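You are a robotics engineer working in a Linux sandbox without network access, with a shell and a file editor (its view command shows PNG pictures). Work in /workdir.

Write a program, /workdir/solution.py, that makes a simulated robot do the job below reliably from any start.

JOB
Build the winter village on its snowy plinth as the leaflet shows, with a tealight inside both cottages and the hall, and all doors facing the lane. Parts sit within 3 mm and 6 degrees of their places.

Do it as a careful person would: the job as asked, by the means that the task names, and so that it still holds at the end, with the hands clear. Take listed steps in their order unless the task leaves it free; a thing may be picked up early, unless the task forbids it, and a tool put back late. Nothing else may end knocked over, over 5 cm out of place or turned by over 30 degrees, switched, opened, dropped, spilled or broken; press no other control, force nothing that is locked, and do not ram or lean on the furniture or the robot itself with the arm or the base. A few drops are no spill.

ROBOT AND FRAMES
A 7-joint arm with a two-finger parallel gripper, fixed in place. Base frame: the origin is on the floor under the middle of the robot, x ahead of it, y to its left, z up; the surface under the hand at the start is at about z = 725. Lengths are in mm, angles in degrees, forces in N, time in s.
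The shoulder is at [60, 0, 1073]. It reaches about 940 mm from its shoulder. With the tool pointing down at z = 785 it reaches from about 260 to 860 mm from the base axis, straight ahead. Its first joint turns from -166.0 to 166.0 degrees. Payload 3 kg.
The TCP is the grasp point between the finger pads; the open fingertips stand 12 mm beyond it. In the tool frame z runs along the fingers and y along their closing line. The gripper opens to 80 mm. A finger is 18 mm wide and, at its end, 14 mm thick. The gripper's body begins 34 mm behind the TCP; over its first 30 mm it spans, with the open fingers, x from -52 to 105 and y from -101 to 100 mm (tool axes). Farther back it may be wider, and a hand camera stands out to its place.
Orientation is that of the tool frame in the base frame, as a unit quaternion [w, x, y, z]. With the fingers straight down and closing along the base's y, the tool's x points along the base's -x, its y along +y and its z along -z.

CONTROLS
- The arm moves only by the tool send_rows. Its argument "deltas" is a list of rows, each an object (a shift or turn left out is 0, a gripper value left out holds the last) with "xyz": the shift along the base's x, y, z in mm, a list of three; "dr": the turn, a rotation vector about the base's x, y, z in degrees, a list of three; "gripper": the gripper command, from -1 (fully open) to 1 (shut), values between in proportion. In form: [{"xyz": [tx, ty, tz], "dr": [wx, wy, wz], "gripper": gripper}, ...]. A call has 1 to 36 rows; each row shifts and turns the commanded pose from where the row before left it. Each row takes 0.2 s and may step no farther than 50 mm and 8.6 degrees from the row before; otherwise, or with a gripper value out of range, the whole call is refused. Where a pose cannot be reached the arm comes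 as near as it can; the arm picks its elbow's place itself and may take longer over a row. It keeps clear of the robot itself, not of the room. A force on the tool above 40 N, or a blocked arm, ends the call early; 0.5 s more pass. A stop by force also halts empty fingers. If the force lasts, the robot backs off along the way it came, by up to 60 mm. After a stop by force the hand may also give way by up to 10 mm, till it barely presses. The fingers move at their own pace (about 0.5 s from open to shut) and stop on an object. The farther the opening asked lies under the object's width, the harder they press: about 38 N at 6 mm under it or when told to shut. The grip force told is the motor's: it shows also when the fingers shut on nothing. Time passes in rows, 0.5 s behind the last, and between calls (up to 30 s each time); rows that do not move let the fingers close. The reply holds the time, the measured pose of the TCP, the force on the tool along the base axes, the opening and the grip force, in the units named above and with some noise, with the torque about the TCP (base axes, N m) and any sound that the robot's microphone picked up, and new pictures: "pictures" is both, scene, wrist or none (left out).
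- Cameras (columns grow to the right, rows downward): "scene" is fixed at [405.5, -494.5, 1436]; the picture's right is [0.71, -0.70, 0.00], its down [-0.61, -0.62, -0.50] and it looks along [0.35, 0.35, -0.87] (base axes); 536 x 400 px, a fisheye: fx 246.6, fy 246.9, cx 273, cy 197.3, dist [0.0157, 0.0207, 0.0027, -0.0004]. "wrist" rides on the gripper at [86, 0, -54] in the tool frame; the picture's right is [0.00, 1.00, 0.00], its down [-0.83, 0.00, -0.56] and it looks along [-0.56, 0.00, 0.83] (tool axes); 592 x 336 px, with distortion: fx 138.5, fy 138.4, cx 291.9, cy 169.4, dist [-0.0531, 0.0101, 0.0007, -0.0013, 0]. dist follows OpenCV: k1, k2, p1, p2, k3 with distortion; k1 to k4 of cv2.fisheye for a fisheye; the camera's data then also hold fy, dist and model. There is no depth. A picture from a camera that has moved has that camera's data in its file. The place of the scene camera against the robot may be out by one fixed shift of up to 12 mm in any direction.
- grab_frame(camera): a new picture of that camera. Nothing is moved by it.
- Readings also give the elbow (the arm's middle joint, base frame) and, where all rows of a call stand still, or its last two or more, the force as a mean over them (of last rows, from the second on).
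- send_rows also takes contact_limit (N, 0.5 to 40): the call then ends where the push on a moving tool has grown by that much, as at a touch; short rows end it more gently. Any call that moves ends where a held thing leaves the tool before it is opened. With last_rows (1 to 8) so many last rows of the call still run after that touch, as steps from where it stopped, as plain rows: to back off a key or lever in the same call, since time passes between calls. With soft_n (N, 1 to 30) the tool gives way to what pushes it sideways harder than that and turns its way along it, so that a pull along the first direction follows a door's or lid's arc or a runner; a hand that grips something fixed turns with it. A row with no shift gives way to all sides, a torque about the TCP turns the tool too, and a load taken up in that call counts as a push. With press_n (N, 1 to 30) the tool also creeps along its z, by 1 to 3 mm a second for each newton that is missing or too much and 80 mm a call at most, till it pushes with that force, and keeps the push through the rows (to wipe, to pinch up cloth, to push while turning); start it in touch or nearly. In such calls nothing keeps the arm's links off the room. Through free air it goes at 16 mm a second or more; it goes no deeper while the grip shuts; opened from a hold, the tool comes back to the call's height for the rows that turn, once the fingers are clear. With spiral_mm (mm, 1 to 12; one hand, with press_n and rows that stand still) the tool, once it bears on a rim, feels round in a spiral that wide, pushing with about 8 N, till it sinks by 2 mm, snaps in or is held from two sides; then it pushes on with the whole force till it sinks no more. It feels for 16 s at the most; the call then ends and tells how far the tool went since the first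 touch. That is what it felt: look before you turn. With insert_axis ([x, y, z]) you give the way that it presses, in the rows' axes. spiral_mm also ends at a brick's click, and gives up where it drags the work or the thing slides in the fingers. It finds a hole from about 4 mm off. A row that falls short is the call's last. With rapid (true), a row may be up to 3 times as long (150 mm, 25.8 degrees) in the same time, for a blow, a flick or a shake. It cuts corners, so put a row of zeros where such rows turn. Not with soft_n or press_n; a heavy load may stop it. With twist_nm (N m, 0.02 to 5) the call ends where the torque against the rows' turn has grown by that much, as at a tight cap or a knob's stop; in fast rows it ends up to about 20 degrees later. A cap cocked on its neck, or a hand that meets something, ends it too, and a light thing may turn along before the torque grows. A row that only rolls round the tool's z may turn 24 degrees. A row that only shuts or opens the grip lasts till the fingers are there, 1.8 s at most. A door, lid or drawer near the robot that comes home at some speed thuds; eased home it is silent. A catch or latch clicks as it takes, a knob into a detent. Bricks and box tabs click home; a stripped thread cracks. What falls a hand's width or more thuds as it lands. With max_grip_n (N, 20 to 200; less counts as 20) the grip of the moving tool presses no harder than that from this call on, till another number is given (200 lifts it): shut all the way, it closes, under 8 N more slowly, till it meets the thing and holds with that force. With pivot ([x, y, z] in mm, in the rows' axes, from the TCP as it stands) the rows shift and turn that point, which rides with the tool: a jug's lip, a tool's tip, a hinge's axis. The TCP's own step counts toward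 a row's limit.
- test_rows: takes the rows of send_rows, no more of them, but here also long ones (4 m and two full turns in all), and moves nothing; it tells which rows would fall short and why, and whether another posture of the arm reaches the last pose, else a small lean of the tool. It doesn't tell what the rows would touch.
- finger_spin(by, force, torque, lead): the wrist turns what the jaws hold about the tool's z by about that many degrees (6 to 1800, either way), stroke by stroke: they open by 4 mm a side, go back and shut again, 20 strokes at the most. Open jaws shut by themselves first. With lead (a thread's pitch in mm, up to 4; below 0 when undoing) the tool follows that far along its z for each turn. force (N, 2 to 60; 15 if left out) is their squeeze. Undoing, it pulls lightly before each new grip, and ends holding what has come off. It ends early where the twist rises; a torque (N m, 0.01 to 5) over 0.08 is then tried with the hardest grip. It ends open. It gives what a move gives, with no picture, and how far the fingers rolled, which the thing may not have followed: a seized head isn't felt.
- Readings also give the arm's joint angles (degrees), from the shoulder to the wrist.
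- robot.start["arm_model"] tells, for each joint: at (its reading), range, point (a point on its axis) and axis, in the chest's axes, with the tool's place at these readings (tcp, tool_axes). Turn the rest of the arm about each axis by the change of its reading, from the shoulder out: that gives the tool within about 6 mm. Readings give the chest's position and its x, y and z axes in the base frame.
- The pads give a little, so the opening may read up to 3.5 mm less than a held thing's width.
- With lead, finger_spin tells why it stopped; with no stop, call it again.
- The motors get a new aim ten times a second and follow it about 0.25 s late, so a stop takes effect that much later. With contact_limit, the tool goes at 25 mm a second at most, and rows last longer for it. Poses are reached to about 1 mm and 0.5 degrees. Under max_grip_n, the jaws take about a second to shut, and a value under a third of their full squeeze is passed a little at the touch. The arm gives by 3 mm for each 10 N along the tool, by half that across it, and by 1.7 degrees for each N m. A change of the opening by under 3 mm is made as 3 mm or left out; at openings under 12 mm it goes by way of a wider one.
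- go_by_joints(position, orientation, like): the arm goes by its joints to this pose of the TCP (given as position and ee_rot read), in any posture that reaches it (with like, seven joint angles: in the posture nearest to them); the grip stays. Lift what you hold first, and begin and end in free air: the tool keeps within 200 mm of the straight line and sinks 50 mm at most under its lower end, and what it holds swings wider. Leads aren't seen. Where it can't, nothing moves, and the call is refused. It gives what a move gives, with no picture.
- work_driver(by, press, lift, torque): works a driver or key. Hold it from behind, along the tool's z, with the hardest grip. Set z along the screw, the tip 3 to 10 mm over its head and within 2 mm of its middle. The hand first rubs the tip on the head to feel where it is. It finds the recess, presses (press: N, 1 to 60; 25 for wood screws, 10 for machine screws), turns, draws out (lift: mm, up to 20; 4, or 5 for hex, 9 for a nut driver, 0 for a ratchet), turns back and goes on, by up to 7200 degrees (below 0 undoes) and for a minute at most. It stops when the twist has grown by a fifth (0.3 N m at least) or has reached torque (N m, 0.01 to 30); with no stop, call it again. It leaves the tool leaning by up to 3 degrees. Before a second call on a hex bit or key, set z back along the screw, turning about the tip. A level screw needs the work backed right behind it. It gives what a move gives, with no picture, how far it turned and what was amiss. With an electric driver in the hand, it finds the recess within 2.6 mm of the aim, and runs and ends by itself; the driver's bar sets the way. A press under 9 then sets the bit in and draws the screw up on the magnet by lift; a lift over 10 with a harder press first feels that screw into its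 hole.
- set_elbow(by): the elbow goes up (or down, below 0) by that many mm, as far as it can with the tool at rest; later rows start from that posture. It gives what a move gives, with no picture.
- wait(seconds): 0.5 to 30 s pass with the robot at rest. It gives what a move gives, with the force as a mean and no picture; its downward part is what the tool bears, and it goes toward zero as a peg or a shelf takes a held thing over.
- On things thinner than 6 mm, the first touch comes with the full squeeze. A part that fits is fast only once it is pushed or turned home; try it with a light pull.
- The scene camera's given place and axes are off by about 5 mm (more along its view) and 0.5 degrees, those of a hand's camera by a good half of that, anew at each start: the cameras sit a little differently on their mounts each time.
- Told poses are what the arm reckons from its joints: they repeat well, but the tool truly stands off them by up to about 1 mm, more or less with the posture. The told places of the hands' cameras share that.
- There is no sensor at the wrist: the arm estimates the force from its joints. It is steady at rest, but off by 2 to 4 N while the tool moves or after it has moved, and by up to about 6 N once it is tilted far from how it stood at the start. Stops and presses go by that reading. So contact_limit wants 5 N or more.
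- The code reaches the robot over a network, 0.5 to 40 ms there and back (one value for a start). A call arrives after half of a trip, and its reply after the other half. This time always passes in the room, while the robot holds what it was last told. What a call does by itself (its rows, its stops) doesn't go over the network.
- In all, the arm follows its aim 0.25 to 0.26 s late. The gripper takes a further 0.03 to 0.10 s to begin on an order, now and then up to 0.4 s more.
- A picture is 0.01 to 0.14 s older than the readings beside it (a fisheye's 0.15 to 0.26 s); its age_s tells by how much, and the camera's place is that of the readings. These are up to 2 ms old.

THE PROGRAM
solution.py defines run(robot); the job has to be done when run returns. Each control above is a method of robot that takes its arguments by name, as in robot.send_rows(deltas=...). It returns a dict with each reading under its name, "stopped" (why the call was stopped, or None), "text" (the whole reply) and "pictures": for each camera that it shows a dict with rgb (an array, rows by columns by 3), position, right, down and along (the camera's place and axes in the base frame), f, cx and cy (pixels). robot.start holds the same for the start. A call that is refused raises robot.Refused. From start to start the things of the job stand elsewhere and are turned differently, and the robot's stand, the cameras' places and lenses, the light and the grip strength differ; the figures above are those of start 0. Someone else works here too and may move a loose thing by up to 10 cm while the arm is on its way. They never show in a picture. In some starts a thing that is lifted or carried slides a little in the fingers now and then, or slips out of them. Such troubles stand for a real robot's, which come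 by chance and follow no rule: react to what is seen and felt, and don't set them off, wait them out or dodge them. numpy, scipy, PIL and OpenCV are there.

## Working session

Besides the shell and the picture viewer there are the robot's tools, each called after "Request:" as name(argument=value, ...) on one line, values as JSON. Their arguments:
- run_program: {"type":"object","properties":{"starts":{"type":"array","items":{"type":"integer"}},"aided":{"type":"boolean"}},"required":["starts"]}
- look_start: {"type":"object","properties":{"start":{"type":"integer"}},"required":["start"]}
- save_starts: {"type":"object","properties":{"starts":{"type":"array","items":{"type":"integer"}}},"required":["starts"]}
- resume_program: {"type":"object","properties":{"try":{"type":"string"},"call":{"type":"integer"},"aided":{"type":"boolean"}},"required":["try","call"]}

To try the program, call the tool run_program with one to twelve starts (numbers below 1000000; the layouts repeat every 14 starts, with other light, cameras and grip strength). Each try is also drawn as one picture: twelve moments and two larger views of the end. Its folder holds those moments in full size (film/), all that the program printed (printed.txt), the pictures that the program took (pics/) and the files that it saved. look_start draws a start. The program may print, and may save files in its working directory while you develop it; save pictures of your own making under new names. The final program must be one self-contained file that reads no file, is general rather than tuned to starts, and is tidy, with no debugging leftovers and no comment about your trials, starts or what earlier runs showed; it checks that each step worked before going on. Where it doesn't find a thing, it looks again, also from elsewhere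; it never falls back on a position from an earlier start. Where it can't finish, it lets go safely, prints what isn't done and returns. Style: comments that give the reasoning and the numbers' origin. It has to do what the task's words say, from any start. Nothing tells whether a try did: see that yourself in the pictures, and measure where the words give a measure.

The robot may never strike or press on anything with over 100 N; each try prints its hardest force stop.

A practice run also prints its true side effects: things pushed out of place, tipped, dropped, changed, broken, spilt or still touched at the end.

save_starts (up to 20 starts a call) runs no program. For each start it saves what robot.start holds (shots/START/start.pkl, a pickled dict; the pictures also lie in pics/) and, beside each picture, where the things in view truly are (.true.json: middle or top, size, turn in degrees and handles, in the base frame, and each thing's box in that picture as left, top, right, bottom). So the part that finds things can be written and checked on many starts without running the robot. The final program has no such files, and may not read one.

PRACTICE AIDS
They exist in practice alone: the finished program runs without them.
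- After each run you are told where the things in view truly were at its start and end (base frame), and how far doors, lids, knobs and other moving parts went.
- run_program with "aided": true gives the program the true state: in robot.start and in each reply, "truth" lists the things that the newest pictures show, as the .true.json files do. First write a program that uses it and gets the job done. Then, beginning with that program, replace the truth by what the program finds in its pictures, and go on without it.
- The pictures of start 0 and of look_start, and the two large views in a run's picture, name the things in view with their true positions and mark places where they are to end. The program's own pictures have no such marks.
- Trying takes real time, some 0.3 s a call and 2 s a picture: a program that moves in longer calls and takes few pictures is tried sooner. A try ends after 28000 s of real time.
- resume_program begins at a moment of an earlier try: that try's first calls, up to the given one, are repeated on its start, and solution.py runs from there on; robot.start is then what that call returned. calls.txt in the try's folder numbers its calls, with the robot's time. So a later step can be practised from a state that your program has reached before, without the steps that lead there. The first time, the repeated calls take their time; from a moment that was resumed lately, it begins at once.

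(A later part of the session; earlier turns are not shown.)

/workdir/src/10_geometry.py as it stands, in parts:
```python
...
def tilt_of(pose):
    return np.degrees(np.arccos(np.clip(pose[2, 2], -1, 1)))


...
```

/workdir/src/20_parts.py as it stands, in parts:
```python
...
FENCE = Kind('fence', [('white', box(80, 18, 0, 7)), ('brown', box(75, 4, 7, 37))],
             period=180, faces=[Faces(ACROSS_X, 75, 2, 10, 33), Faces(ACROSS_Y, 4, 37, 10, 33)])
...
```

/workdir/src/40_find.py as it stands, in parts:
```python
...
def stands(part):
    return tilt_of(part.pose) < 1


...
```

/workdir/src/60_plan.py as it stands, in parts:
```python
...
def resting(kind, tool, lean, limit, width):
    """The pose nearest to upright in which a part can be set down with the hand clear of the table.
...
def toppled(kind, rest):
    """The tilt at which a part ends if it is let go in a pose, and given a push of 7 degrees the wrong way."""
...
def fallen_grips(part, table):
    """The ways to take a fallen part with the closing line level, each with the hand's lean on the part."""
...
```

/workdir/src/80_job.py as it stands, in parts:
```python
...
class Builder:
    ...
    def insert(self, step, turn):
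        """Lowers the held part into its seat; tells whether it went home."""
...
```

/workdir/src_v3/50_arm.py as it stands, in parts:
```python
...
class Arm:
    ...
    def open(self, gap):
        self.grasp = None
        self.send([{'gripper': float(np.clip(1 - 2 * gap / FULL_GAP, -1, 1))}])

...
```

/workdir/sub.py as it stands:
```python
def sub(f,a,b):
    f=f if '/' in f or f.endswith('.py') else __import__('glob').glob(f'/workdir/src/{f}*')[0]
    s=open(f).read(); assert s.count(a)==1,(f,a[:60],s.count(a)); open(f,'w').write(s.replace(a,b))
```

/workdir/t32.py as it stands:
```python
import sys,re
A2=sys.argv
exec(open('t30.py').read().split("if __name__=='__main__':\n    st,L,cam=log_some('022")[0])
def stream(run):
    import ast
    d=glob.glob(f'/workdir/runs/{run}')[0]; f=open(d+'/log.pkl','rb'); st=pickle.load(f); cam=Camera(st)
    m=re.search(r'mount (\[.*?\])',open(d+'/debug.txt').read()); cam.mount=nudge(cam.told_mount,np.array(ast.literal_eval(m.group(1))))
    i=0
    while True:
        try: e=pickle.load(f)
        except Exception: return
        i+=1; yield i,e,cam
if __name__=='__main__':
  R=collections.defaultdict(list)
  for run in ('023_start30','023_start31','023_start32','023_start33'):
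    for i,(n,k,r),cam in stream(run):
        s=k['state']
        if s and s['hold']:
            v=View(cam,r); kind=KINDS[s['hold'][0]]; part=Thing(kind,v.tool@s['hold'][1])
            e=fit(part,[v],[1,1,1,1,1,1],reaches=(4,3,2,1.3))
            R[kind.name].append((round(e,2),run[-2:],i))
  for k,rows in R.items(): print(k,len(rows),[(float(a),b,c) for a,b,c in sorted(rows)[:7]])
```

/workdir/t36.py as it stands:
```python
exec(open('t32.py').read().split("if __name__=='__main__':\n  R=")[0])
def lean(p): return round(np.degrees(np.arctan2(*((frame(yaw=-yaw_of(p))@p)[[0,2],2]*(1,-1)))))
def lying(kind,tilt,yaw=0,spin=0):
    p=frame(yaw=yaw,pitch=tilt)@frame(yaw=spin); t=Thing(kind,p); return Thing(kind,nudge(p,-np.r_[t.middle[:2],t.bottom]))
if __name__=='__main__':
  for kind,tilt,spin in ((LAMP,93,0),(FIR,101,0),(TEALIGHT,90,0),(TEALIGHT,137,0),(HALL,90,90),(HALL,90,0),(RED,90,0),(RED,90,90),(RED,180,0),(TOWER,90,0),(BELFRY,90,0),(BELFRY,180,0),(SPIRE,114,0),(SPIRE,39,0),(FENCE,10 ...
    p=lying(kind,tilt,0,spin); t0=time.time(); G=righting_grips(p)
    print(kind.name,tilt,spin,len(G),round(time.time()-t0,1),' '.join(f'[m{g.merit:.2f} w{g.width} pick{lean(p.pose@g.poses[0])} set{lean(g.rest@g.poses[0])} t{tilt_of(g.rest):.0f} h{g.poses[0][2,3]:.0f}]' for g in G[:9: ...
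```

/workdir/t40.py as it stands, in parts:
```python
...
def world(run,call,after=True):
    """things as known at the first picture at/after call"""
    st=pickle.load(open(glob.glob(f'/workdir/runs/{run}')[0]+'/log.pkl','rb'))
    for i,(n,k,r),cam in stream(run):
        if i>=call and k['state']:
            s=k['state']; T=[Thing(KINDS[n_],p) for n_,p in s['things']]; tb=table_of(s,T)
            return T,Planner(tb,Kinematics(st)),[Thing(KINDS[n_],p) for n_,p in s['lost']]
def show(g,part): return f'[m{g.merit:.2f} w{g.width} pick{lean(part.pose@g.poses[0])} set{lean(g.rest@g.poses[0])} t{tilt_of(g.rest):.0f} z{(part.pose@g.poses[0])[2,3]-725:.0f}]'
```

```bash
cd /workdir; cat src/80_job.py; cat x_stat.py; cat x_over.py; cat t44.py
```

```text
# ------------------------------------------------------------------------------------- the job

GOES = 14               # at each step; standing a fallen part up may take three of them
ELBOW_ROOM = 160.0      # things farther off than this are not in the hand's way
SEATED = 2.0            # a part that stops higher than this over its seat stands on the rim


class Builder:
    """Takes the leaflet's steps one by one, and puts right what goes wrong."""

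    def __init__(self, robot):
        self.arm = Arm(robot)
        self.scene = Scene(self.arm)
        self.failed = []        # poses of the tool in which a grip came to nothing
        self.buried = None      # a part for whose sake others are being taken away

    def withdraw(self, part, gap):
        """Opens the fingers and takes the hand off a part, up to where it is clear of all loose ones."""
        self.arm.open(gap)
        out = entry_to(self.arm.aim, part)
        self.arm.send(self.arm.rows_along([out, out, self.scene.hover(out, part)], pace=30))

    def aim_at(self, part, plan, least=0.0):
        """The tool's pose for a grip, lifted a little if the part has turned out to lie lower than planned."""
        for lift in range(4):
            tool = raised(part.pose @ plan.grip, lift)
            if self.scene.planner.room(tool, self.arm.gap, self.scene.others(part)) > least:
                return tool
        raise Setback('the hand has less room than it seemed')

    def pick(self, part, plan):
        arm, scene = self.arm, self.scene
        if not scene.travel(scene.hover(entry_to(part.pose @ plan.grip, part), part)):
            self.failed.append(part.pose @ plan.grip)
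            raise Setback('there is no way to it')
        arm.open(opening(plan.width))
        above = scene.look()
        scene.review([above])
        if scene.lost:
            raise Setback('parts have been moved')
        # One view tells the place of a part that stands on the mat; a fallen one needs those before it too.
        views = [above] if stands(part) else scene.sightings[part][-5:]
        fit(part, views, freedom(part, 3, 3), scene.things)
        tool = self.aim_at(part, plan)
        entry = entry_to(tool, part)
        try:
            # Fast through what the look has shown to be free, then by feel.
            arm.move(scene.hover(entry, part), raised(entry, max(part.top + 27 - entry[2, 3], 0)))
            arm.move(raised(entry, arm.aim[2, 3] - entry[2, 3]), entry, tool, contact_limit=TOUCH)
            beside = arm.look()
            edges = fit(Thing(part.kind, part.pose), [beside], freedom(part, 1.5, 2), scene.others(part))
            if edges < 0.25 and in_sight(beside, part, scene.things) > 0.15:
                raise Setback('it is not between the fingers')
            # The two heights together tell the part's distance from its offset.
            fit(part, views + [beside], np.maximum(freedom(part, 2, 2), (0, 0, 0.7, 0, 0, 0)), scene.things)
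            # The hand is there already, so half of the usual margin will do.
            arm.move(self.aim_at(part, plan, -0.15), pace=5)
            arm.shut(plan.width)
        except Setback:
            self.failed.append(tool)
            self.withdraw(part, opening(plan.width))
            scene.lose(part)
            raise
        # The pads have centred the part between them and turned it to lie along them.
        pose = invert(plan.grip)
        pose[[0, 2], 3] = (invert(arm.pose) @ part.pose)[[0, 2], 3]
        part.pose = arm.pose @ pose
        scene.remove(part)
        scene.hold = Hold(part, arm.look(), plan.width)

    def bring(self, pose, height):
        """Carries the held part to so high over a pose, and looks how it sits in the fingers there."""
        if not self.scene.travel(raised(pose @ invert(self.scene.hold.pose), height + self.scene.hold.part.kind.sag)):
            raise Setback('there is no way to carry it')
        view = self.arm.look()
        self.scene.hold.follow(view)
        return view

    def set_down(self, pose):
        """Puts the held part on the mat."""
        scene, hold = self.scene, self.scene.hold
        self.bring(pose, scene.level - Thing(hold.shape, pose).bottom + HEADROOM + 5)
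        self.arm.lower(raised(pose @ invert(hold.pose), -8))
        scene.hold, hold.part.pose = None, pose
        self.withdraw(hold.part, opening(hold.width))
        scene.add(hold.part)
        # What was let go of at a slant has yet to be seen at rest.
        if stands(hold.part) and hold.is_known:
            scene.review([scene.look()])
        else:
            scene.lose(hold.part)

    def set_aside(self, part, choices, suits=lambda pose: True):
        """Takes a part by one of the grips in choices to a free spot, in a pose that suits; tells whether it could."""
        plan = self.scene.planner.plan_aside(part, choices, self.scene.things, self.failed, suits)
        if plan:
            self.pick(part, plan)
            self.set_down(plan.turn)
        return bool(plan)

    def insert(self, step, turn):
        """Lowers the held part into its seat; tells whether it went home."""
        arm, scene, hold = self.arm, self.scene, self.scene.hold

        def aim(view):
            correction = scene.register([view], [hold.part])
            return correction @ scene.seat(step) @ turn @ invert(hold.pose)

        goal = scene.seat(step) @ turn
        # Walls have to come down over their tealight's flame.
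        clear = max([step.kind.depth] + [thing.top - goal[2, 3] for thing in scene.built.values() if not step.on
                                         and thing.kind is TEALIGHT and thing.distance_to(goal[:3, 3]) < 5])
        tool = aim(self.bring(goal, clear + HEADROOM))
        arm.move(raised(tool, clear + 8), pace=10)
        arm.move(raised(tool, step.kind.depth + 3), contact_limit=TOUCH)
        view = arm.look()
        hold.follow(view)
        tool = aim(view)
        arm.move(raised(tool, step.kind.depth + 3), pace=3)
        arm.lower(raised(tool, -4))
        if arm.pose[2, 3] - tool[2, 3] > step.kind.depth + SEATED:
            raise Setback('something is in the way of its seat')
        # A part that only grazes the rim slips in under a push. Feeling round may drag the plinth, so it comes last.
        for feeling in ({}, {'spiral_mm': 3}):
            if arm.pose[2, 3] - tool[2, 3] > SEATED:
                arm.send([{}] * 8, press_n=10, insert_axis=[0, 0, -1], **feeling)
        return arm.pose[2, 3] - tool[2, 3] <= SEATED

    def place(self, step, turn):
        scene, hold = self.scene, self.scene.hold
        if not (self.insert(step, turn) or self.insert(step, turn)):
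            raise Setback('it does not go into its seat')
        part, scene.hold = hold.part, None
        part.pose = scene.seat(step) @ turn
        scene.built[step.name], scene.planner.whim = part, 0.0
        self.withdraw(part, release(hold.width))
        view = scene.look()
        correction = scene.register([view])
        scene.review([view])
        if part in scene.lost:
            raise Setback('it did not stay in its seat')
        # Where it has come to stand within its play matters for what goes on top.
        seen = Thing(part.kind, correction @ part.pose)
        fit(seen, [view], upright(part.kind, 1, 1), scene.others(part))
        part.pose = invert(correction) @ seen.pose

    def shift(self, part, suits=lambda pose: True):
        """Stands a part up or puts it elsewhere, or else takes one thing out of the hand's way to it.

        That may be a built part: the fingers are too short to reach down beside a house.
        """
        scene = self.scene
        righting, shifting = righting_grips(part, scene.table), shifting_grips(part, scene.table)
        if self.set_aside(part, righting) or self.set_aside(part, shifting, suits):
            self.buried = None
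            return True
        for blocker in scene.planner.blockers(part, righting + shifting, scene.things):
            top, self.buried = scene.stack(blocker)[0], part
            if self.set_aside(top, shifting_grips(top, scene.table),
                              lambda pose: part.distance_to(pose[:3, 3]) > ELBOW_ROOM):
                return True
        self.buried = None
        return False

    def make_way(self, step, part):
        """Where no grip serves for a step: moves the part, or else a loose one that is near it or its seat."""
        scene, seat = self.scene, self.scene.seat(step)

        def suits(pose):
            moved = Thing(part.kind, pose)
            if tilt_of(pose) > FALLEN:
                return scene.planner.plan_aside(moved, righting_grips(moved, scene.table), scene.others(part))
            return scene.planner.plan(moved, seat, scene.others(part))

        def distance(pose):
            return min(part.distance_to(pose[:3, 3]), np.linalg.norm(pose[:2, 3] - seat[:2, 3]))

        near = sorted((other for other in scene.loose if other is not part and distance(other.pose) < ELBOW_ROOM),
                      key=lambda other: distance(other.pose))
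        if not (self.shift(part, suits) or any(self.shift(other, lambda pose: distance(pose) > ELBOW_ROOM)
                                               for other in near)):
            scene.lose(part)
            raise Setback('the hand has no room or reach to take it')

    def go_at(self, step):
        """Takes a step, or else does one thing that it waits for."""
        scene, seat = self.scene, self.scene.seat(step)
        # A part that lies on the plinth or has fallen is used before it gets in the way.
        parts = [part for part in scene.loose if part.kind is step.kind]
        parts = sorted((part for part in parts if not stands(part) or part.bottom > scene.level + 5),
                       key=lambda part: part.distance_to(seat[:3, 3]))[:1] or parts
        in_seat = [other for other in scene.loose if other not in parts and other.gap_to(Thing(step.kind, seat), 3) < 3]
        if in_seat:
            if not self.shift(in_seat[0]):
                scene.lose(in_seat[0])
                raise Setback(f'the {in_seat[0].kind.name} lies in its seat')
        elif not parts:
            if not scene.search_table(Thing(step.kind, seat)):
                raise Setback('it is not to be seen')
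        elif step.kind.front and not FALLEN < tilt_of(parts[0].pose) < 180 - FALLEN and not scene.find_door(parts[0]):
            self.make_way(step, parts[0])
        elif sits_in(parts[0], seat):
            scene.remove(parts[0])
            scene.built[step.name] = parts[0]
        elif plans := [(plan, part) for part in parts if tilt_of(part.pose) <= FALLEN
                       and (plan := scene.planner.plan(part, seat, scene.things, self.failed))]:
            plan, part = max(plans, key=lambda entry: entry[0].merit)
            self.pick(part, plan)
            self.place(step, plan.turn)
        else:
            self.make_way(step, parts[0])

    def free_hand(self):
        """After a setback: puts down what is still held, so that it can be taken afresh."""
        arm, scene, hold = self.arm, self.scene, self.scene.hold
        if hold and arm.grasp:
            hold.doubt()
            part = Thing(hold.part.kind, arm.aim @ hold.pose)
            rest = frame() if tilt_of(part.pose) < FALLEN else on_the_mat(part.kind, part.pose)
            grip = Grip(0, hold.width, [invert(hold.pose)], rest)
            for pose in itertools.islice(scene.planner.rests(part.kind, grip, arm.aim, scene.things), 3):
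                with contextlib.suppress(Setback):
                    if arm.grasp:
                        self.set_down(pose)
        if scene.hold:
            hold.part.pose, scene.hold = arm.pose @ hold.pose, None
            scene.lose(hold.part)
            if arm.grasp:
                # With no way to a free spot, it is at least not dropped.
                arm.grasp = None
                arm.lower(raised(arm.aim, scene.level - hold.part.bottom))
            self.withdraw(hold.part, opening(hold.width))

    def inspect(self):
        """Looks the village over from both ends; tells whether all that was built is still in its place."""
        scene = self.scene
        self.arm.open(FULL_GAP)
        views = [view for x in (-130, 130) for view in scene.look_round(carry(scene.plinth.pose, [x, -20, 0]), (-110, 0, 110))]
        scene.register(views)
        scene.review(views)
        scene.check_seats(views)
        return not scene.lost

    def build(self):
        """Returns what is not done, each with the reason."""
        scene, goes, reasons = self.scene, collections.Counter(), {}
        for turn in SWEEP_TURNS:
            try:
                scene.survey(turn)
                break
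            except Setback as setback:
                reasons = {step.name: str(setback) for step in STEPS}
        else:
            return reasons
        while goes[None] < GOES:
            task = None
            try:
                self.free_hand()
                scene.search()
                due = [step for step in STEPS if step.name not in scene.built and goes[step.name] < GOES
                       and (step.on is None or step.on in scene.built)]
                if self.buried in scene.loose and goes[self.buried] < GOES:
                    task = self.buried
                    self.shift(task)
                elif due:
                    task = due[0].name
                    self.go_at(due[0])
                elif self.inspect():
                    break
            except Setback as setback:
                reasons[task] = str(setback)
                scene.planner.whim = 0.06 * goes[task]
            goes[task] += 1
        with contextlib.suppress(Setback):
            self.free_hand()
            scene.rise()
        return {step.name: reasons.get(step.name, reasons.get(None, 'what it stands on is missing'))
                for step in STEPS if step.name not in scene.built}


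def sits_in(part, seat):
    """Whether a part is in its seat as closely as pictures can tell."""
    step, period = step_between(seat, part.pose), 360 if part.kind.front else part.kind.period
    return np.linalg.norm(step[:3]) < 2.5 and tilt_of(part.pose) < 4 and (
        not period or abs((step[5] + period / 2) % period - period / 2) < 4)


def run(robot):
    undone = Builder(robot).build()
    for name, reason in undone.items():
        print(f'Not done: {name} ({reason}).')
import pickle, traceback, time, zlib
np.set_printoptions(suppress=True,precision=1,linewidth=200)
DBG=open('debug.txt','w'); LOG=open('log.pkl','wb')
def dbg(*a): print(*a,file=DBG,flush=True)
NAMES={'snowy plinth':PLINTH,'battery tealight':TEALIGHT,'red cottage':RED,'blue cottage':BLUE,'short snowy roof':SHORT_ROOF,'long snowy roof':LONG_ROOF,'cream church hall':HALL,'cream church tower':TOWER,'brown belfry':BELFRY,'teal spire':SPIRE,'green wooden fir':FIR,'black lamp post':LAMP,'brown picket fence':FENCE,'winter village leaflet':LEAFLET}
class Spy:
    def __init__(s,robot): s.r=robot; s.start=robot.start; s.Refused=robot.Refused; s.n=0; s.extra=0; s.drop=None; s.tag=''; s.seen={}; pickle.dump(robot.start,LOG)
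    def __getattr__(s,name):
        def call(**k):
            if s.n>CAP: raise RuntimeError('call cap')
            drop=s.drop is not None and name=='send_rows' and B.arm.grasp
            if drop:
                rows=[dict(x) for x in k['deltas']]; at_=int(s.drop*len(rows)); s.drop=None
                rows=rows[:at_+2]; rows[at_]['gripper']=float(np.clip(1-2*(B.arm.grasp+9)/80,-1,1))
                s.r.send_rows(deltas=rows); s.extra+=1; k=dict(deltas=[{'gripper':1.0}]); dbg('DROP',B.scene.hold.part.kind.name,at_,'call',s.n)
            try: r=getattr(s.r,name)(**k)
            except s.Refused as e:
                dbg('   [ REFUSED',name,str(e)[:150],']'); raise
            s.n+=1
            if drop: r['stopped']='dropped on purpose'
            sc=B.scene; state=None
            if r['pictures'] and sc.planner:
                state=dict(things=[(t.kind.name,t.pose.copy()) for t in sc.things],lost=[(t.kind.name,t.pose.copy()) for t in sc.lost],table=(sc.table.pose.copy(),sc.table.size,sc.table.cast),hold=sc.hold and (sc.hold.part.kind.name,sc.hold.pose.copy()))
            pickle.dump((name,dict(k,tag=s.tag,state=state),r),LOG); LOG.flush()
            extra=[l for l in r['text'].split('\n') if l.split(':')[0] not in ('t','position','ee_rot','wrist_force','wrist_torque','finger_gap','finger_force','joint angles','elbow','chest position','chest axes','truth') and 'pics/' not in l and 'joints allow' not in l and not l.startswith('truth') and 'mean' not in l and 'stops so far' not in l and not l.startswith('stopped') and 'max_grip' not in l and 'grip presses' not in l]
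            if (r['stopped'] and 'as was asked' not in r['stopped']) or extra: dbg('   [',s.n,name,'t',r['t'],(r['stopped'] or '')[:70],extra,r['position'],r['wrist_force'],r['finger_gap'],']')
            return r
        return call
def lean(p): return round(np.degrees(np.arctan2(*((frame(yaw=-yaw_of(p))@p)[[0,2],2]*(1,-1)))))
def true_of(reply,thing,far=40):
    c=[t for t in reply.get('truth',[]) if NAMES.get(t['name']) is thing.kind]
    if not c: return None
    t=min(c,key=lambda t:np.linalg.norm(np.array(t['centre'])-thing.middle))
    return t if np.linalg.norm(np.array(t['centre'])-thing.middle)<far else None
def err(thing,far=40):
    t=true_of(B.arm.reply,thing,far)
    if t is None: return 'no truth'
    P=360 if thing.kind.front else thing.kind.period
    return f"err {thing.middle-t['centre']} yaw {((yaw_of(thing.pose)-t['yaw']+P/2)%P-P/2 if P else 0):.1f} tilt {tilt_of(thing.pose):.0f}/{t['tilt']}"
def at(): return f'call {B.arm.robot.n} t {B.arm.reply["t"]}'
def wrapm(cls,name,after=None,before=None):
    f=getattr(cls,name)
    def g(self,*a,**k):
        if before: before(self,*a)
        r=f(self,*a,**k)
        if after: after(self,r,*a)
        return r
    setattr(cls,name,g)
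wrapm(Scene,'survey',lambda s,r,turn:dbg('survey',len(s.loose),'level',round(s.level,2),'mount',step_between(s.arm.camera.told_mount,s.arm.camera.mount).round(2).tolist(),'plinth',err(s.plinth)))
wrapm(Builder,'pick',lambda b,r,part,plan:dbg(f' pick {part.kind.name} {at()} merit {plan.merit:.2f} lean {lean(plan.grip)} h {plan.grip[2,3]:.0f} gap {b.arm.gap} of {plan.width}',err(part)))
wrapm(Builder,'place',lambda b,r,step,turn:dbg(f' placed {step.name} {at()} off',step_between(b.scene.seat(step),b.scene.built[step.name].pose)[:3],err(b.scene.built[step.name])))
wrapm(Builder,'set_down',lambda b,r,pose:dbg(f' ASIDE {at()}',pose[:3,3],'tilt',round(tilt_of(pose))))
wrapm(Builder,'inspect',lambda b,r:dbg(' INSPECTED',at(),len(b.scene.built)))
wrapm(Scene,'lose',lambda s,r,part:dbg('  LOST',part.kind.name,part.middle,at(),err(part,250)))
wrapm(Scene,'add',lambda s,r,part,*v:s.arm.robot.n>40 and dbg('  FOUND',part.kind.name,part.middle,at(),err(part,250)))
def followed(h,r,view):
    d=step_between(h.first,h.pose)
    if np.abs(d).max()>2: dbg('  SLID',h.part.kind.name,at(),d,err(h.part))
wrapm(Scene,'seek',lambda s,r,lost,views,spots:dbg('  SOUGHT',lost.kind.name,at(),len(views),r[0].middle,'merit',round(r[1],2),err(r[0],250)))
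CAP=1100; DROPS=0; DROPPED=collections.Counter()
def maybe_drop(arm,route):
    h=B.scene.hold
    if h and h.is_known and len(route)>3 and DROPPED[h.part.kind]<1 and RNG.random()<DROPS:
        arm.robot.drop=RNG.random()*.95; DROPPED[h.part.kind]+=1
wrapm(Arm,'follow',before=maybe_drop)
wrapm(Hold,'follow',followed)
def sb(self,msg): Exception.__init__(self,msg); dbg('SETBACK',msg,at(),B.arm.reply['position'],B.arm.gap)
Setback.__init__=sb
def run(robot):
    global B,RNG
    RNG=np.random.default_rng(zlib.crc32(robot.start['pictures']['wrist']['rgb'].tobytes()))
    spy=Spy(robot); t0=time.process_time(); B=Builder(spy)
    try: print(main(B))
    except Exception: traceback.print_exc(file=DBG); print('CRASH')
    print('cpu',round(time.process_time()-t0),'built',len(B.scene.built),'calls',spy.n,'+',spy.extra)
def main(b): return b.build()
DROPS=0; CAP=1900
PLAN={LAMP:2,FIR:2,SPIRE:1,FENCE:1}
_follow=Arm.follow
def follow_drop(arm,route):
    h=B.scene.hold
    if h and h.is_known and DROPPED[h.part.kind]<PLAN.get(h.part.kind,0) and tilt_of(arm.aim@h.pose)<5:
        pl=B.scene.plinth
        over=[i for i,p in enumerate(route) if pl.shape.distance(carry(invert(pl.pose),[*p[:2,3],pl.pose[2,3]+11]))<-8]
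        if over and over[-1]==len(route)-1 and RNG.random()<.7:
            k=RNG.choice(over); DROPPED[h.part.kind]+=1
            if k>4: _follow(arm,route[:k-3])
            arm.robot.drop=.7; _follow(arm,route[max(k-4,0):k+2])
    _follow(arm,route)
Arm.follow=follow_drop
wrapm(Planner,'blockers',lambda s,r,part,*a:dbg('NOTE blockers of',part.kind.name,[t.kind.name for t in r],at()))
exec(open('t40.py').read())
for run,call,kind in (('025_start30',388,BELFRY),('025_start31',525,FENCE),('025_start31',783,LAMP),('025_start36',1660,LAMP)):
    T,P,lost=world(run,call)
    part=[t for t in T+lost if t.kind is kind and not stands(t)][0]
    O=[t for t in T if t is not part]; print(run,kind.name)
    for name,f in (('right',righting_grips),('shift',shifting_grips)):
        t0=time.process_time(); G=f(part,P.table); t1=time.process_time(); out=[]
        for g in G:
            tool=part.pose@g.poses[0]
            if P.room(tool,opening(g.width),T[:2])>0: out.append(show(g,part)+('R' if P.reaches(tool) else '-')+('O' if P.room(tool,opening(g.width),O)>0 else '-'))
        p=P.plan_aside(part,G,O)
        print(' ',name,len(G),len(out),f'{t1-t0:.1f}s',' '.join(out[::max(1,len(out)//4)][:4]),'PLAN',p and (lean(part.pose@p.grip),lean(p.turn@p.grip),round(tilt_of(p.turn))),[b.kind.name for b in P.blockers(part,G,O)],f'{time.process_time()-t1:.1f}s')
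```

```bash
cd /workdir; cat src/00_head.py src/20_parts.py src/50_arm.py; cat t40.py
```

```text
"""Builds the winter village on its plinth, step by step as the leaflet shows.

The hand's camera is calibrated on the plinth and the parts are found by colour and outline. Each
part is then measured again from close by, gripped, measured in the hand together with the plinth,
and lowered into its recess, which leaves it 0.8 mm of play a side. Lengths are in mm, angles in
degrees, and poses are 4 x 4 matrices in the base frame unless said otherwise.
"""
import collections
import contextlib
import functools
import itertools

import cv2
import numpy as np
from scipy.spatial import ConvexHull
from scipy.spatial.transform import Rotation



# ---------------------------------------------------------------------------- the hand and kit

FULL_GAP = 80.0
CAMERA_PLACE = (86, 0, -54)
TABLE = 725.0           # as told; the plinth's pictures refine it
# Kept from each joint's end for the corrections that follow a plan. The elbow needs little, since
# the arm can swing it aside.
JOINT_RESERVE = np.array([8, 8, 8, 2, 8, 5, 6])


@functools.cache
def fingers(gap):
    """The pads (told: 18 x 14, ending 12 beyond the TCP) and the shanks that flare behind them."""
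    solids = []
    for side in (-1, 1):
        solids.append(box(18, 14, -10, 12, y=side * (gap / 2 + 7)))
        solids.append(np.vstack([rectangle(18, 12, -9, y=side * (gap / 2 + 9)),
                                 rectangle(22, 24, -35, y=side * (gap / 2 + 18))]))
    return Shape([(None, solid) for solid in solids], spacing=3)


@functools.cache
def hand_outline(gap):
    """What the hand covers in its own pictures."""
    return Shape([(None, box(60, 202, -100, -35))] + [(None, s.corners) for s in fingers(gap).solids], spacing=50)


# The told extents of the gripper's body, split into the pieces that the scene camera shows.
HAND_BODY = Shape([(None, corners) for corners in (
    np.vstack([rectangle(46, 202, -34), rectangle(64, 204, -100)]),      # palm
    box(30, 48, -100, -42, x=-38),                                       # box at its back
    box(36, 34, -86, -44, x=90),                                         # camera
    box(90, 16, -112, -72, x=45),                                        # camera's stalk
    box(110, 204, -165, -100), box(130, 130, -280, -165))], spacing=5)   # wrist

# Two opposite faces to pinch: the tool's yaws on the part, the width between the faces, how far
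# they run to either side of the middle (0 on turned parts), their bottom and top, and how far they
# lie off the part's middle along the closing line.
Faces = collections.namedtuple('Faces', 'yaws width run bottom top aside', defaults=[0])
# Spots (x, z) on a front wall's marks and beside them, and the weights of log red, green and blue
# by which the marks stand out by about 1.
Front = collections.namedtuple('Front', 'marks plain weights')
ACROSS_X, ACROSS_Y, ANY_SIDE, ALL_ROUND = (90, 270), (0, 180), range(0, 360, 90), range(0, 360, 15)


class Kind:
    """A sort of part, measured from pictures. Its origin is the middle of its foot.

    period is the turn after which its outline repeats (0: round), depth how far its foot ends under
    the top that it is set into, and tips the least and greatest height of the fingertips on it.
    front tells the wall with the door, which looks along -y, and sag how much farther than other
    parts it can slide without falling.
    """

    def __init__(self, name, solids, rims=(), period=0, faces=(), depth=7.0, tips=(9, 90), front=None, sag=0, **looks):
        self.name, self.period, self.faces, self.front = name, period, faces, front
        self.depth, self.tips, self.sag = depth, tips, sag
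        self.shape = Shape(solids, rims, **looks)
        self.centroid = np.average([solid.centroid for solid in self.shape.solids], axis=0,
                                   weights=[solid.hull.volume for solid in self.shape.solids])
        self.colours = sorted({solid.colour for solid in self.shape.solids} - {None})

    def footprint(self, colour):
        """The outline from above of the pieces in one colour, and the heights at which it holds."""
        corners = np.vstack([solid.corners for solid in self.shape.solids if solid.colour == colour])
        reach = np.linalg.norm(corners[:, :2], axis=1)
        widest = corners[reach > reach.max() - 0.7, 2]
        heights = (widest.min() + 2, widest.max() - 2) if np.ptp(widest) > 30 else (widest.mean(),)
        return corners[ConvexHull(corners[:, :2]).vertices], heights


def walls(name, colour, width, depth, faces, front):
    """An open box, 62 high, with walls of 4."""
    rims = [rectangle(width - 8, depth - 8, 62), rectangle(width - 8, depth - 8, 0)[::-1]]
    return Kind(name, [(colour, box(width, depth, 0, 62))], rims, 180, faces, front=front,
                hollows=[box(width - 8, depth - 8, -50, 112)])


def cottage(colour, weights):
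    # The brown door hardly shows on red, but only the front has windows in a gable wall.
    return walls(f'{colour} cottage', colour, 58, 76,
                 [Faces(ACROSS_X, 58, 38, 0, 62), Faces(ACROSS_Y, 76, 29, 0, 62)],
                 Front([(-12, 48), (12, 48), (12, 28)], [(-12, 59), (0, 58), (12, 59), (12, 10), (0, 10)], weights))


def roof(name, length, ridge, axis):
    """Two slopes on a spigot that fits the walls; it is taken by its chimney, whose cap may catch a slip."""
    spigot = (length - 15.6, 48.4) if axis == 'x' else (48.4, length - 15.6)
    top = ridge + 18
    return Kind(name, [('white', prism([(0, ridge), (-32, 8.5), (32, 8.5), (-31, 7), (31, 7)], length, axis)),
                       ('brown', box(16, 16, ridge - 10, top - 2)), ('white', box(16.5, 16.5, top - 2, top)),
                       (None, box(*spigot, 0, 7.5))],
                period=180, faces=[Faces(ANY_SIDE, 16, 8, ridge - 8, top)], sag=12)


CHURCH_DOOR = Front(*([(x, z) for x in (-out, out) for z in (11, 16, 21)] for out in (3, 15)), (0, -0.5, 0))
SOCKET = 27.6
# A tealight is low, so the fingertips go with it into the house's recess, 5 over its foot.
TEALIGHT = Kind('tealight', [('white', lathe((38, 0), (38, 20))), ('amber', lathe((5.5, 20), (8, 26), (1, 36)))],
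                faces=[Faces(ALL_ROUND, 38, 0, 0, 20)], depth=12.0, tips=(7, 15))
RED, BLUE = cottage('red', (0, 0.7, 0)), cottage('blue', (0, 1.1, -0.8))
# The hall is longer than the hand opens; endwise it can be taken by one wall only.
HALL = walls('hall', 'cream', 100, 58, [Faces(ACROSS_Y, 58, 50, 0, 62), Faces(ACROSS_X, 4, 25, 0, 62, 48),
                                        Faces(ACROSS_X, 4, 25, 0, 62, -48)], CHURCH_DOOR)
SHORT_ROOF, LONG_ROOF = roof('short roof', 82, 41, 'y'), roof('long roof', 106, 43, 'x')
TOWER = Kind('tower', [('cream', box(42, 42, 0, 88))], [rectangle(SOCKET, SOCKET, 88)], 90,
             [Faces(ANY_SIDE, 42, 21, 0, 88)], front=CHURCH_DOOR)
BELFRY = Kind('belfry', [('brown', box(38, 38, 7, 39)), (None, box(26, 26, 0, 7.5))],
              [rectangle(SOCKET, SOCKET, 39)], 90, [Faces(ANY_SIDE, 38, 19, 7, 39)])
# The spire is wider than the belfry, so the fingertips may reach down past its skirt.
SPIRE = Kind('spire', [('teal', np.vstack([box(41, 41, 7, 18), rectangle(5, 5, 59)])), (None, box(26, 26, 0, 7.5)),
                       ('amber', lathe((2, 60), (5.4, 62), (5.4, 63.5), (2, 65.4)))],
             period=90, faces=[Faces(ANY_SIDE, 41, 20, 7, 18)], tips=(2.5, 12))
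# At other heights the rim of the lamp's cap meets a groove in the pads and may stay caught in it.
LAMP = Kind('lamp', [('black', lathe((24, 0), (24, 7), (6, 10))), ('black', lathe((5, 8), (5, 56))),
                     ('amber', lathe((15, 55), (15, 66.5))), ('black', lathe((17, 66.5), (17, 67.2), (1, 76)))],
            faces=[Faces(ALL_ROUND, 17, 0, 55, 67)], tips=(53, 53))
FIR = Kind('fir', [('brown', lathe((30, 0), (30, 9))), ('green', lathe((36, 11), (36, 21), (18, 31))),
                   ('green', lathe((28, 31.5), (28, 39), (13.5, 50))), ('green', lathe((20, 50), (20, 58), (0, 76)))],
           faces=[Faces(ALL_ROUND, 20, 0, 50, 58)], tips=(44, 52), dark=True)
# Only a hand that lies along the fence has room in front of the church, so it is pinched endwise.
FENCE = Kind('fence', [('white', box(80, 18, 0, 7)), ('brown', box(75, 4, 7, 37))],
             period=180, faces=[Faces(ACROSS_X, 75, 2, 10, 33), Faces(ACROSS_Y, 4, 37, 10, 33)])

# The leaflet's steps 2 to 8: each part, its x and y on the plinth, and the step it stands on, if
# any. The lane lies on the plinth's -y side, so no part is turned against the plinth.
Step = collections.namedtuple('Step', 'name kind x y on', defaults=[None])
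STEPS = [
    Step("red cottage's tealight", TEALIGHT, -165, 40), Step("hall's tealight", TEALIGHT, 34, 50),
    Step("blue cottage's tealight", TEALIGHT, 168, 40),
    Step('red cottage', RED, -165, 40), Step('hall', HALL, 34, 50), Step('blue cottage', BLUE, 168, 40),
    Step("red cottage's roof", SHORT_ROOF, -165, 40, 'red cottage'), Step("hall's roof", LONG_ROOF, 34, 50, 'hall'),
    Step("blue cottage's roof", SHORT_ROOF, 168, 40, 'blue cottage'),
    Step('tower', TOWER, -62, 50), Step('belfry', BELFRY, -62, 50, 'tower'), Step('spire', SPIRE, -62, 50, 'belfry'),
    Step('fence', FENCE, -35, -62), Step('left lamp', LAMP, -118, -62), Step('right lamp', LAMP, 75, -68),
    Step('left fir', FIR, -190, -62), Step('middle fir', FIR, 108, -20), Step('right fir', FIR, 185, -62)]
PLINTH_TOP, RECESS_FLOOR, WELL_FLOOR, PLAY = 22.0, 15.0, 10.0, 0.8


def recess(step):
    """The rim of the recess that takes a step's part: its foot, with the play all round."""
    width, depth = np.ptp(step.kind.shape.solids[0].corners[:, :2], axis=0) + 2 * PLAY
    if step.kind.period:
        return rectangle(width, depth, PLINTH_TOP, step.x, step.y)
    return ring(width, PLINTH_TOP, step.x, step.y, corners=24)


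RECESSES = [recess(step) for step in STEPS if step.on is None and step.kind is not TEALIGHT]
LANES = [rectangle(198, 18, PLINTH_TOP, -75, -30.5), rectangle(24, 120, PLINTH_TOP, 34, -40)]
PLINTH = Kind('plinth', [('white', box(440, 200, 0, PLINTH_TOP))], RECESSES, period=360, spacing=4.0,
              hollows=[np.vstack([rim + (0, 0, RECESS_FLOOR - PLINTH_TOP), rim + (0, 0, 50)]) for rim in RECESSES[:3]])
# An A3 card that stands like a tent; its printed side looks along -y.
LEAFLET = Kind('leaflet', [('white', prism([(-98, 0), (97, 0), (22, 278), (25, 278)], 420, 'x'))],
               period=360, spacing=8.0)


# ----------------------------------------------------------------------------------------- arm

TOUCH = 6.0             # N; the force reading wanders by up to 4 while the tool moves


class Kinematics:
    """The arm's model, to tell what it reaches and to choose postures with the elbow up."""

    def __init__(self, start):
        model = start['arm_model']
        chest, axes = np.array(start['chest position']), np.array(start['chest axes'])
        self.zero = np.array(model['at'])
        self.low, self.high = np.array(model['range']).T
        self.points = chest + np.array(model['point']) @ axes
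        self.axes = np.array(model['axis']) @ axes
        self.tool = frame(chest + np.array(model['tcp']) @ axes)
        self.tool[:3, :3] = Rotation.from_matrix((np.array(model['tool_axes']) @ axes).T).as_matrix()
        self.shoulder = self.points[0]

    def forward(self, joints):
        """The TCP's pose, and a point and the direction of each joint's axis."""
        turns = Rotation.from_rotvec(self.axes * np.radians(joints - self.zero)[:, None]).as_matrix()
        moved, points, axes = np.eye(4), [], []
        for turn, point, axis in zip(turns, self.points, self.axes):
            points.append(carry(moved, point))
            axes.append(moved[:3, :3] @ axis)
            moved[:3, 3] += moved[:3, :3] @ (point - turn @ point)
            moved[:3, :3] = moved[:3, :3] @ turn
        return moved @ self.tool, np.array(points), np.array(axes)

    def azimuth(self, point):
        return np.degrees(np.arctan2(point[1] - self.shoulder[1], point[0] - self.shoulder[0]))

    def posture(self, pose, care=0.5):
        """Joint angles for a pose, inside their ranges by care times their reserve; None if there are none."""
        azimuth, middle = self.azimuth(pose[:3, 3]), (self.low[6] + self.high[6]) / 2
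        joints = np.array([azimuth, 30, 0, 115, 0, 35, middle + wrap(azimuth - yaw_of(pose) - middle)])
        step = np.ones(7)
        for _ in range(30):
            tool, points, axes = self.forward(joints)
            # 300 mm of shift weigh as much as a radian of turn.
            miss = step_between(tool, pose) * np.repeat([1 / 300, np.pi / 180], 3)
            if np.abs(miss).max() < 0.002 and abs(step[2]) < 0.5:
                # Under 40 degrees at the elbow the arm is as good as stretched.
                return joints if joints[3] > 20 + 20 * care else None
            rates = np.vstack([np.cross(axes, tool[:3, 3] - points).T / 300, axes.T])
            inverse = rates.T @ np.linalg.inv(rates @ rates.T + 1e-3 * np.eye(6))
            # The spare freedom draws the third joint towards zero, where the elbow is highest.
            pull = -0.3 * np.radians(joints) * (np.arange(7) == 2)
            step = np.degrees(inverse @ (miss - rates @ pull) + pull)
            joints = np.clip(joints + step * min(1, 25 / (np.abs(step).max() + 1e-9)),
                             self.low + care * JOINT_RESERVE, self.high - care * JOINT_RESERVE)
        return None


class Setback(Exception):
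    """An attempt went wrong; the message tells how."""


class Arm:
    """Moves, grips and takes pictures."""

    def __init__(self, robot):
        self.robot, self.reply = robot, robot.start
        self.kinematics, self.camera = Kinematics(robot.start), Camera(robot.start)
        self.aim = self.pose        # the commanded pose, from which rows count
        self.grasp = None           # the opening at which the fingers hold a part

    @property
    def pose(self):
        return told_pose(self.reply)

    @property
    def gap(self):
        return self.reply['finger_gap']

    def note(self, reply, aim):
        """Takes in the reply to a call that was to end at aim; tells whether it did."""
        self.reply = reply
        arrived = not reply['stopped'] and 'out of reach' not in reply['text']
        # Friction keeps the tool within these bounds of its aim, so rounding cannot add up.
        bounds = np.repeat([0.7, 0.4], 3) * arrived
        self.aim = nudge(self.pose, step_between(self.pose, aim).clip(-bounds, bounds))
        # Pads give by up to 3.5 mm; on a thin wall half its width has to do.
        if self.grasp and self.gap < self.grasp - min(4, self.grasp / 2):
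            self.grasp = self.gap if self.gap > 2 else None     # it may still hang on by a thinner piece
            raise Setback('it slipped in the fingers')
        return arrived

    def send(self, rows, **options):
        """Runs rows until one is stopped or falls short; tells whether all of them ran."""
        for first in range(0, len(rows), 36):
            batch, aim = rows[first:first + 36], self.aim
            for row in batch:
                aim = nudge(aim, np.r_[row.get('xyz', (0, 0, 0)), row.get('dr', (0, 0, 0))])
            if not self.note(self.robot.send_rows(deltas=batch, **options), aim):
                return False
        return True

    def rows_along(self, poses, pace=45.0):
        """Rows through poses, each of at most pace mm and 8.4 degrees."""
        rows, last = [], self.aim
        for pose in poses:
            step = step_between(last, pose)
            count = int(max(np.linalg.norm(step[:3]) / pace, np.linalg.norm(step[3:]) / 8.4)) + 1
            rows += [{'xyz': list(step[:3] / count), 'dr': list(step[3:] / count)}] * count
            last = pose
        return rows

    def move(self, *poses, pace=45.0, **options):
        """Goes through poses in free air."""
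        if not self.send(self.rows_along(poses, pace), **options):
            raise Setback('the hand met something' if self.reply['stopped'] else 'a pose is out of reach')

    def lower(self, pose):
        """Goes gently towards a pose till the hand, or what it holds, touches something."""
        self.send(self.rows_along([pose], pace=2.5), contact_limit=TOUCH)

    def swing(self, pose, joints):
        """Goes to a pose by the joints, in the posture nearest to those given; tells whether there is such a way."""
        try:
            reply = self.robot.go_by_joints(position=list(pose[:3, 3]), like=list(joints),
                                            orientation=list(np.roll(Rotation.from_matrix(pose[:3, :3]).as_quat(), 1)))
        except self.robot.Refused:
            return False
        if not self.note(reply, pose):
            raise Setback('the arm met something')
        return True

    def raise_elbow(self):
        """Goes back to the usual posture. The tool sways on the way, but only by some 3 mm in steps this small."""
        now, usual = np.array(self.reply['joint angles']), self.kinematics.posture(self.aim)
        if usual is not None:
            for joints in np.linspace(now, usual, int(np.abs(usual - now).max() / 15) + 2)[1:]:
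                self.swing(self.aim, joints)

    def follow(self, route):
        """Goes along a route in free air, stretch by stretch."""
        # A pose that stands twice makes a still row, in which the lagging arm turns the corner.
        route = [route[0], *route]
        for stretch in np.array_split(route, len(route) // 16 + 1):
            arrived = self.send(self.rows_along(stretch))
            if self.reply['stopped']:
                raise Setback('the hand met something')
            # Rows let the elbow drift aside till joints run out.
            if not arrived or abs(self.reply['joint angles'][2]) > 20:
                self.raise_elbow()
            if not arrived:
                raise Setback('a pose is out of reach')

    def open(self, gap):
        self.grasp = None
        self.send([{'gripper': float(np.clip(1 - 2 * gap / FULL_GAP, -1, 1))}])

    def shut(self, width):
        """Takes hold of something that is so wide."""
        # Under a limit, though it is above their squeeze, the jaws close slowly. A stop by force halts them.
        if not self.send([{'gripper': 1.0}], max_grip_n=60) or self.reply['finger_force'] < 10:
            raise Setback('the fingers met something as they shut')
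        if not max(width - 4.5, width / 2) < self.gap < width + 2:
            raise Setback(f'the fingers stop at {self.gap:.0f} mm, not at {width}')
        self.grasp = self.gap

    def look(self):
        """A picture at rest: the still row outlasts the picture's age."""
        self.send([{}], pictures='wrist')
        return View(self.camera, self.reply)
exec(open('t36.py').read().split("if __name__=='__main__':\n  for kind")[0])
def scene_at(run,call):
    st,L,cam=log_some(run,call)
    i=max(j for j in range(1,len(L)) if L[j][1]['state'])
    T=things_at(L,i); table=table_of(L,i,T) if 'table_of' in globals() else None
    return st,L,cam,T,table,i
def world(run,call,after=True):
    """things as known at the first picture at/after call"""
    st=pickle.load(open(glob.glob(f'/workdir/runs/{run}')[0]+'/log.pkl','rb'))
    for i,(n,k,r),cam in stream(run):
        if i>=call and k['state']:
            s=k['state']; T=[Thing(KINDS[n_],p) for n_,p in s['things']]; tb=table_of(s,T)
            return T,Planner(tb,Kinematics(st)),[Thing(KINDS[n_],p) for n_,p in s['lost']]
def show(g,part): return f'[m{g.merit:.2f} w{g.width} pick{lean(part.pose@g.poses[0])} set{lean(g.rest@g.poses[0])} t{tilt_of(g.rest):.0f} z{(part.pose@g.poses[0])[2,3]-725:.0f}]'
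```

```bash
cd /workdir; python t44.py 2>&1 | cut -c1-600; cat > t45.py <<'EOF'
exec(open('t40.py').read())
T,P,lost=world('025_start31',525)
part=[t for t in T+lost if t.kind is FENCE and not stands(t)][0]
print(part.pose, tilt_of(part.pose), part.bottom, part.top)
print(FENCE.centroid)
for g,l in fallen_grips(part,P.table):
    out=[]
    for limit in (46,60):
        rest=resting(FENCE,g.poses[0],l,limit,g.width)
        out.append((round(tilt_of(rest)),toppled(FENCE,rest)))
    print(show(g,part),round(l),g.poses[0][:3,3],out)
EOF
python t45.py
```

```text
025_start30 belfry
  right 30 23 1.3s [m0.83 w38 pick30 set-46 t14 z20]RO [m0.77 w38 pick24 set-46 t20 z20]RO [m0.68 w38 pick-35 set31 t24 z24]RO [m0.32 w38 pick-24 set31 t35 z20]RO PLAN (30, -46, 14) [] 7.2s
  shift 66 52 1.3s [m0.97 w38 pick0 set0 t90 z18]RO [m0.87 w38 pick12 set12 t90 z20]RO [m0.72 w38 pick-30 set-30 t90 z18]RO [m0.68 w38 pick-35 set-35 t90 z20]RO PLAN (0, 0, 90) [] 3.4s
025_start31 fence
  right 0 0 0.4s  PLAN None [] 0.0s
  shift 8 8 0.5s [m0.02 w75 pick0 set0 t108 z16]RO [m-0.10 w75 pick0 set0 t108 z18]RO [m-0.17 w75 pick12 set12 t108 z18]RO [m-0.21 w75 pick-12 set-12 t108 z18]RO PLAN (0, 0, 108) [] 1.1s
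025_start31 lamp
  right 9 6 0.3s [m0.19 w17 pick-45 set41 t0 z39]R- [m0.09 w17 pick-35 set46 t5 z39]R- [m0.08 w17 pick-30 set46 t10 z39]R- [m0.01 w17 pick24 set-60 t2 z39]R- PLAN None ['hall', 'long roof'] 0.4s
  shift 20 17 0.3s [m0.30 w17 pick0 set0 t86 z37]R- [m0.16 w17 pick-12 set-12 t86 z39]R- [m0.04 w17 pick-24 set-24 t86 z39]R- [m-0.07 w17 pick-30 set-30 t86 z39]R- PLAN None ['blue cottage', 'short roof'] 0.7s
025_start36 lamp
  right 2 2 0.3s [m-0.07 w17 pick24 set-60 t4 z38]R- [m-0.15 w17 pick-24 set52 t12 z38]R- PLAN None ['hall', 'long roof', 'tower', 'belfry', 'spire'] 0.1s
  shift 10 10 0.3s [m0.31 w17 pick0 set0 t88 z36]R- [m0.27 w17 pick0 set0 t88 z38]R- [m0.16 w17 pick12 set12 t88 z38]R- [m0.15 w17 pick12 set12 t88 z38]R- PLAN None ['red cottage', 'short roof', 'spire'] 0.4s
[[   0.98    0.07    0.16  348.38]
 [   0.18   -0.3    -0.94 -526.73]
 [  -0.01    0.95   -0.31  738.23]
 [   0.      0.      0.      1.  ]] 107.86525205046043 724.4510031559743 747.353265409541
[ 0.    0.   12.23]
[m0.02 w75 pick0 set-108 t0 z16] -108 [ 0.  9. 19.] [(62, 103), (56, 103)]
[m-0.09 w75 pick0 set-108 t0 z18] -108 [ 0. 11. 19.] [(62, 103), (52, 103)]
[m-0.06 w75 pick12 set-96 t0 z18] -96 [ 0. 11. 19.] [(50, 103), (44, 103)]
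[m-0.11 w75 pick-12 set-120 t0 z18] -120 [ 0. 11. 19.] [(74, 103), (68, 103)]
[m0.02 w75 pick0 set108 t0 z16] 108 [ 0.  9. 19.] [(80, 103), (80, 103)]
[m-0.09 w75 pick0 set108 t0 z18] 108 [ 0. 11. 19.] [(80, 103), (80, 103)]
[m-0.11 w75 pick12 set120 t0 z18] 120 [ 0. 11. 19.] [(92, 103), (92, 103)]
[m-0.06 w75 pick-12 set96 t0 z18] 96 [ 0. 11. 19.] [(65, 103), (68, 103)]
```

```bash
cd /workdir; cat > /tmp/e1.py <<'EOF'
import sys; sys.path.insert(0,'/workdir')
from sub import sub
sub('60','''        spots = np.array([[x, faces.aside, z] for x in np.arange(-faces.run - 9, faces.run + 10, 2.0)
                          for z in np.arange(faces.bottom - 9, faces.top + 10, 2.0)])
''','''        step = 2.0 if faces.run > 5 else 0.7
        spots = np.array([[x, faces.aside, z] for x in np.arange(-faces.run - 12, faces.run + 12.1, step)
                          for z in np.arange(faces.bottom - 9, faces.top + 10, step)])
''')
EOF
python /tmp/e1.py; python t45.py;  python t44.py 2>&1 | cut -c1-600; head -30 t36.py | cut -c1-200
```

```text
[[   0.98    0.07    0.16  348.38]
 [   0.18   -0.3    -0.94 -526.73]
 [  -0.01    0.95   -0.31  738.23]
 [   0.      0.      0.      1.  ]] 107.86525205046043 724.4510031559743 747.353265409541
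[ 0.    0.   12.23]
[m0.04 w75 pick0 set-108 t0 z15] -108 [ 0.   8.4 19.2] [(62, 103), (56, 103)]
[m-0.01 w75 pick0 set-108 t0 z17] -108 [ 0.   9.8 17.8] [(62, 103), (56, 103)]
[m0.02 w75 pick12 set-96 t0 z17] -96 [ 0.   9.8 17.8] [(50, 103), (44, 103)]
[m-0.12 w75 pick12 set-96 t0 z19] -96 [ 0.  11.9 17.8] [(50, 103), (44, 103)]
[m-0.05 w75 pick-12 set-120 t0 z17] -120 [ 0.   9.8 19.2] [(74, 103), (68, 103)]
[m-0.13 w75 pick-12 set-120 t0 z18] -120 [ 0.  11.2 18.5] [(74, 103), (68, 103)]
[m-0.08 w75 pick24 set-84 t0 z18] -84 [ 0.  11.2 19.2] [(38, 103), (32, 103)]
[m-0.15 w75 pick-24 set-132 t0 z18] -132 [ 0.  11.2 19.9] [(86, 103), (80, 103)]
[m-0.14 w75 pick30 set-78 t0 z18] -78 [ 0.  11.9 20.6] [(32, 103), (26, 0)]
[m0.04 w75 pick0 set108 t0 z15] 108 [ 0.   8.4 19.2] [(80, 103), (80, 103)]
[m-0.01 w75 pick0 set108 t0 z17] 108 [ 0.   9.8 17.8] [(80, 103), (80, 103)]
[m-0.05 w75 pick12 set120 t0 z17] 120 [ 0.   9.8 19.2] [(92, 103), (96, 103)]
[m-0.13 w75 pick12 set120 t0 z18] 120 [ 0.  11.2 18.5] [(92, 103), (92, 103)]
[m0.02 w75 pick-12 set96 t0 z17] 96 [ 0.   9.8 17.8] [(65, 103), (68, 103)]
[m-0.12 w75 pick-12 set96 t0 z19] 96 [ 0.  11.9 17.8] [(65, 103), (68, 103)]
[m-0.15 w75 pick24 set132 t0 z18] 132 [ 0.  11.2 19.9] [(107, 103), (108, 103)]
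[m-0.08 w75 pick-24 set84 t0 z18] 84 [ 0.  11.2 19.2] [(53, 103), (52, 103)]
[m-0.14 w75 pick-30 set78 t0 z18] 78 [ 0.  11.9 20.6] [(47, 103), (46, 103)]
025_start30 belfry
  right 30 23 1.4s [m0.83 w38 pick-45 set30 t15 z19]R- [m0.76 w38 pick24 set-46 t20 z21]RO [m0.66 w38 pick-35 set31 t24 z25]RO [m0.31 w38 pick-24 set31 t35 z21]RO PLAN (30, -46, 14) [] 4.6s
  shift 66 52 0.9s [m0.98 w38 pick0 set0 t90 z19]RO [m0.86 w38 pick12 set12 t90 z21]RO [m0.73 w38 pick-30 set-30 t90 z19]RO [m0.66 w38 pick-35 set-35 t90 z21]RO PLAN (0, 0, 90) [] 2.7s
025_start31 fence
  right 1 0 2.8s  PLAN None [] 0.0s
  shift 18 17 2.7s [m0.04 w75 pick0 set0 t108 z15]RO [m-0.08 w75 pick12 set12 t108 z17]RO [m-0.22 w75 pick12 set12 t108 z19]RO [m-0.28 w75 pick24 set24 t108 z18]RO PLAN (0, 0, 108) [] 0.8s
025_start31 lamp
  right 18 12 1.5s [m0.21 w17 pick-45 set41 t0 z39]R- [m0.12 w17 pick-30 set46 t10 z39]R- [m0.01 w17 pick24 set-60 t2 z39]R- [m-0.12 w17 pick-24 set48 t14 z39]R- PLAN None ['hall', 'long roof'] 0.4s
  shift 46 38 1.4s [m0.32 w17 pick0 set0 t86 z36]R- [m0.12 w17 pick0 set0 t86 z41]R- [m-0.02 w17 pick-30 set-30 t86 z39]R- [m-0.10 w17 pick35 set35 t86 z40]R- PLAN None ['blue cottage', 'short roof'] 1.0s
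025_start36 lamp
  right 12 6 1.7s [m0.18 w17 pick-45 set43 t0 z39]R- [m0.13 w17 pick-35 set46 t7 z39]R- [m0.08 w17 pick-30 set46 t12 z39]R- [m0.04 w17 pick-35 set46 t7 z40]R- PLAN None ['hall', 'long roof', 'tower', 'belfry', 'spire'] 0.2s
  shift 40 29 1.3s [m0.31 w17 pick0 set0 t88 z36]R- [m0.17 w17 pick-12 set-12 t88 z37]R- [m0.01 w17 pick24 set24 t88 z39]R- [m-0.09 w17 pick-35 set-35 t88 z39]-- PLAN None ['red cottage', 'short roof', 'spire'] 0.7s
exec(open('t32.py').read().split("if __name__=='__main__':\n  R=")[0])
def lean(p): return round(np.degrees(np.arctan2(*((frame(yaw=-yaw_of(p))@p)[[0,2],2]*(1,-1)))))
def lying(kind,tilt,yaw=0,spin=0):
    p=frame(yaw=yaw,pitch=tilt)@frame(yaw=spin); t=Thing(kind,p); return Thing(kind,nudge(p,-np.r_[t.middle[:2],t.bottom]))
if __name__=='__main__':
  for kind,tilt,spin in ((LAMP,93,0),(FIR,101,0),(TEALIGHT,90,0),(TEALIGHT,137,0),(HALL,90,90),(HALL,90,0),(RED,90,0),(RED,90,90),(RED,180,0),(TOWER,90,0),(BELFRY,90,0),(BELFRY,180,0),(SPIRE,114,0),(S
    p=lying(kind,tilt,0,spin); t0=time.time(); G=righting_grips(p)
    print(kind.name,tilt,spin,len(G),round(time.time()-t0,1),' '.join(f'[m{g.merit:.2f} w{g.width} pick{lean(p.pose@g.poses[0])} set{lean(g.rest@g.poses[0])} t{tilt_of(g.rest):.0f} h{g.poses[0][2,3]:.
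```

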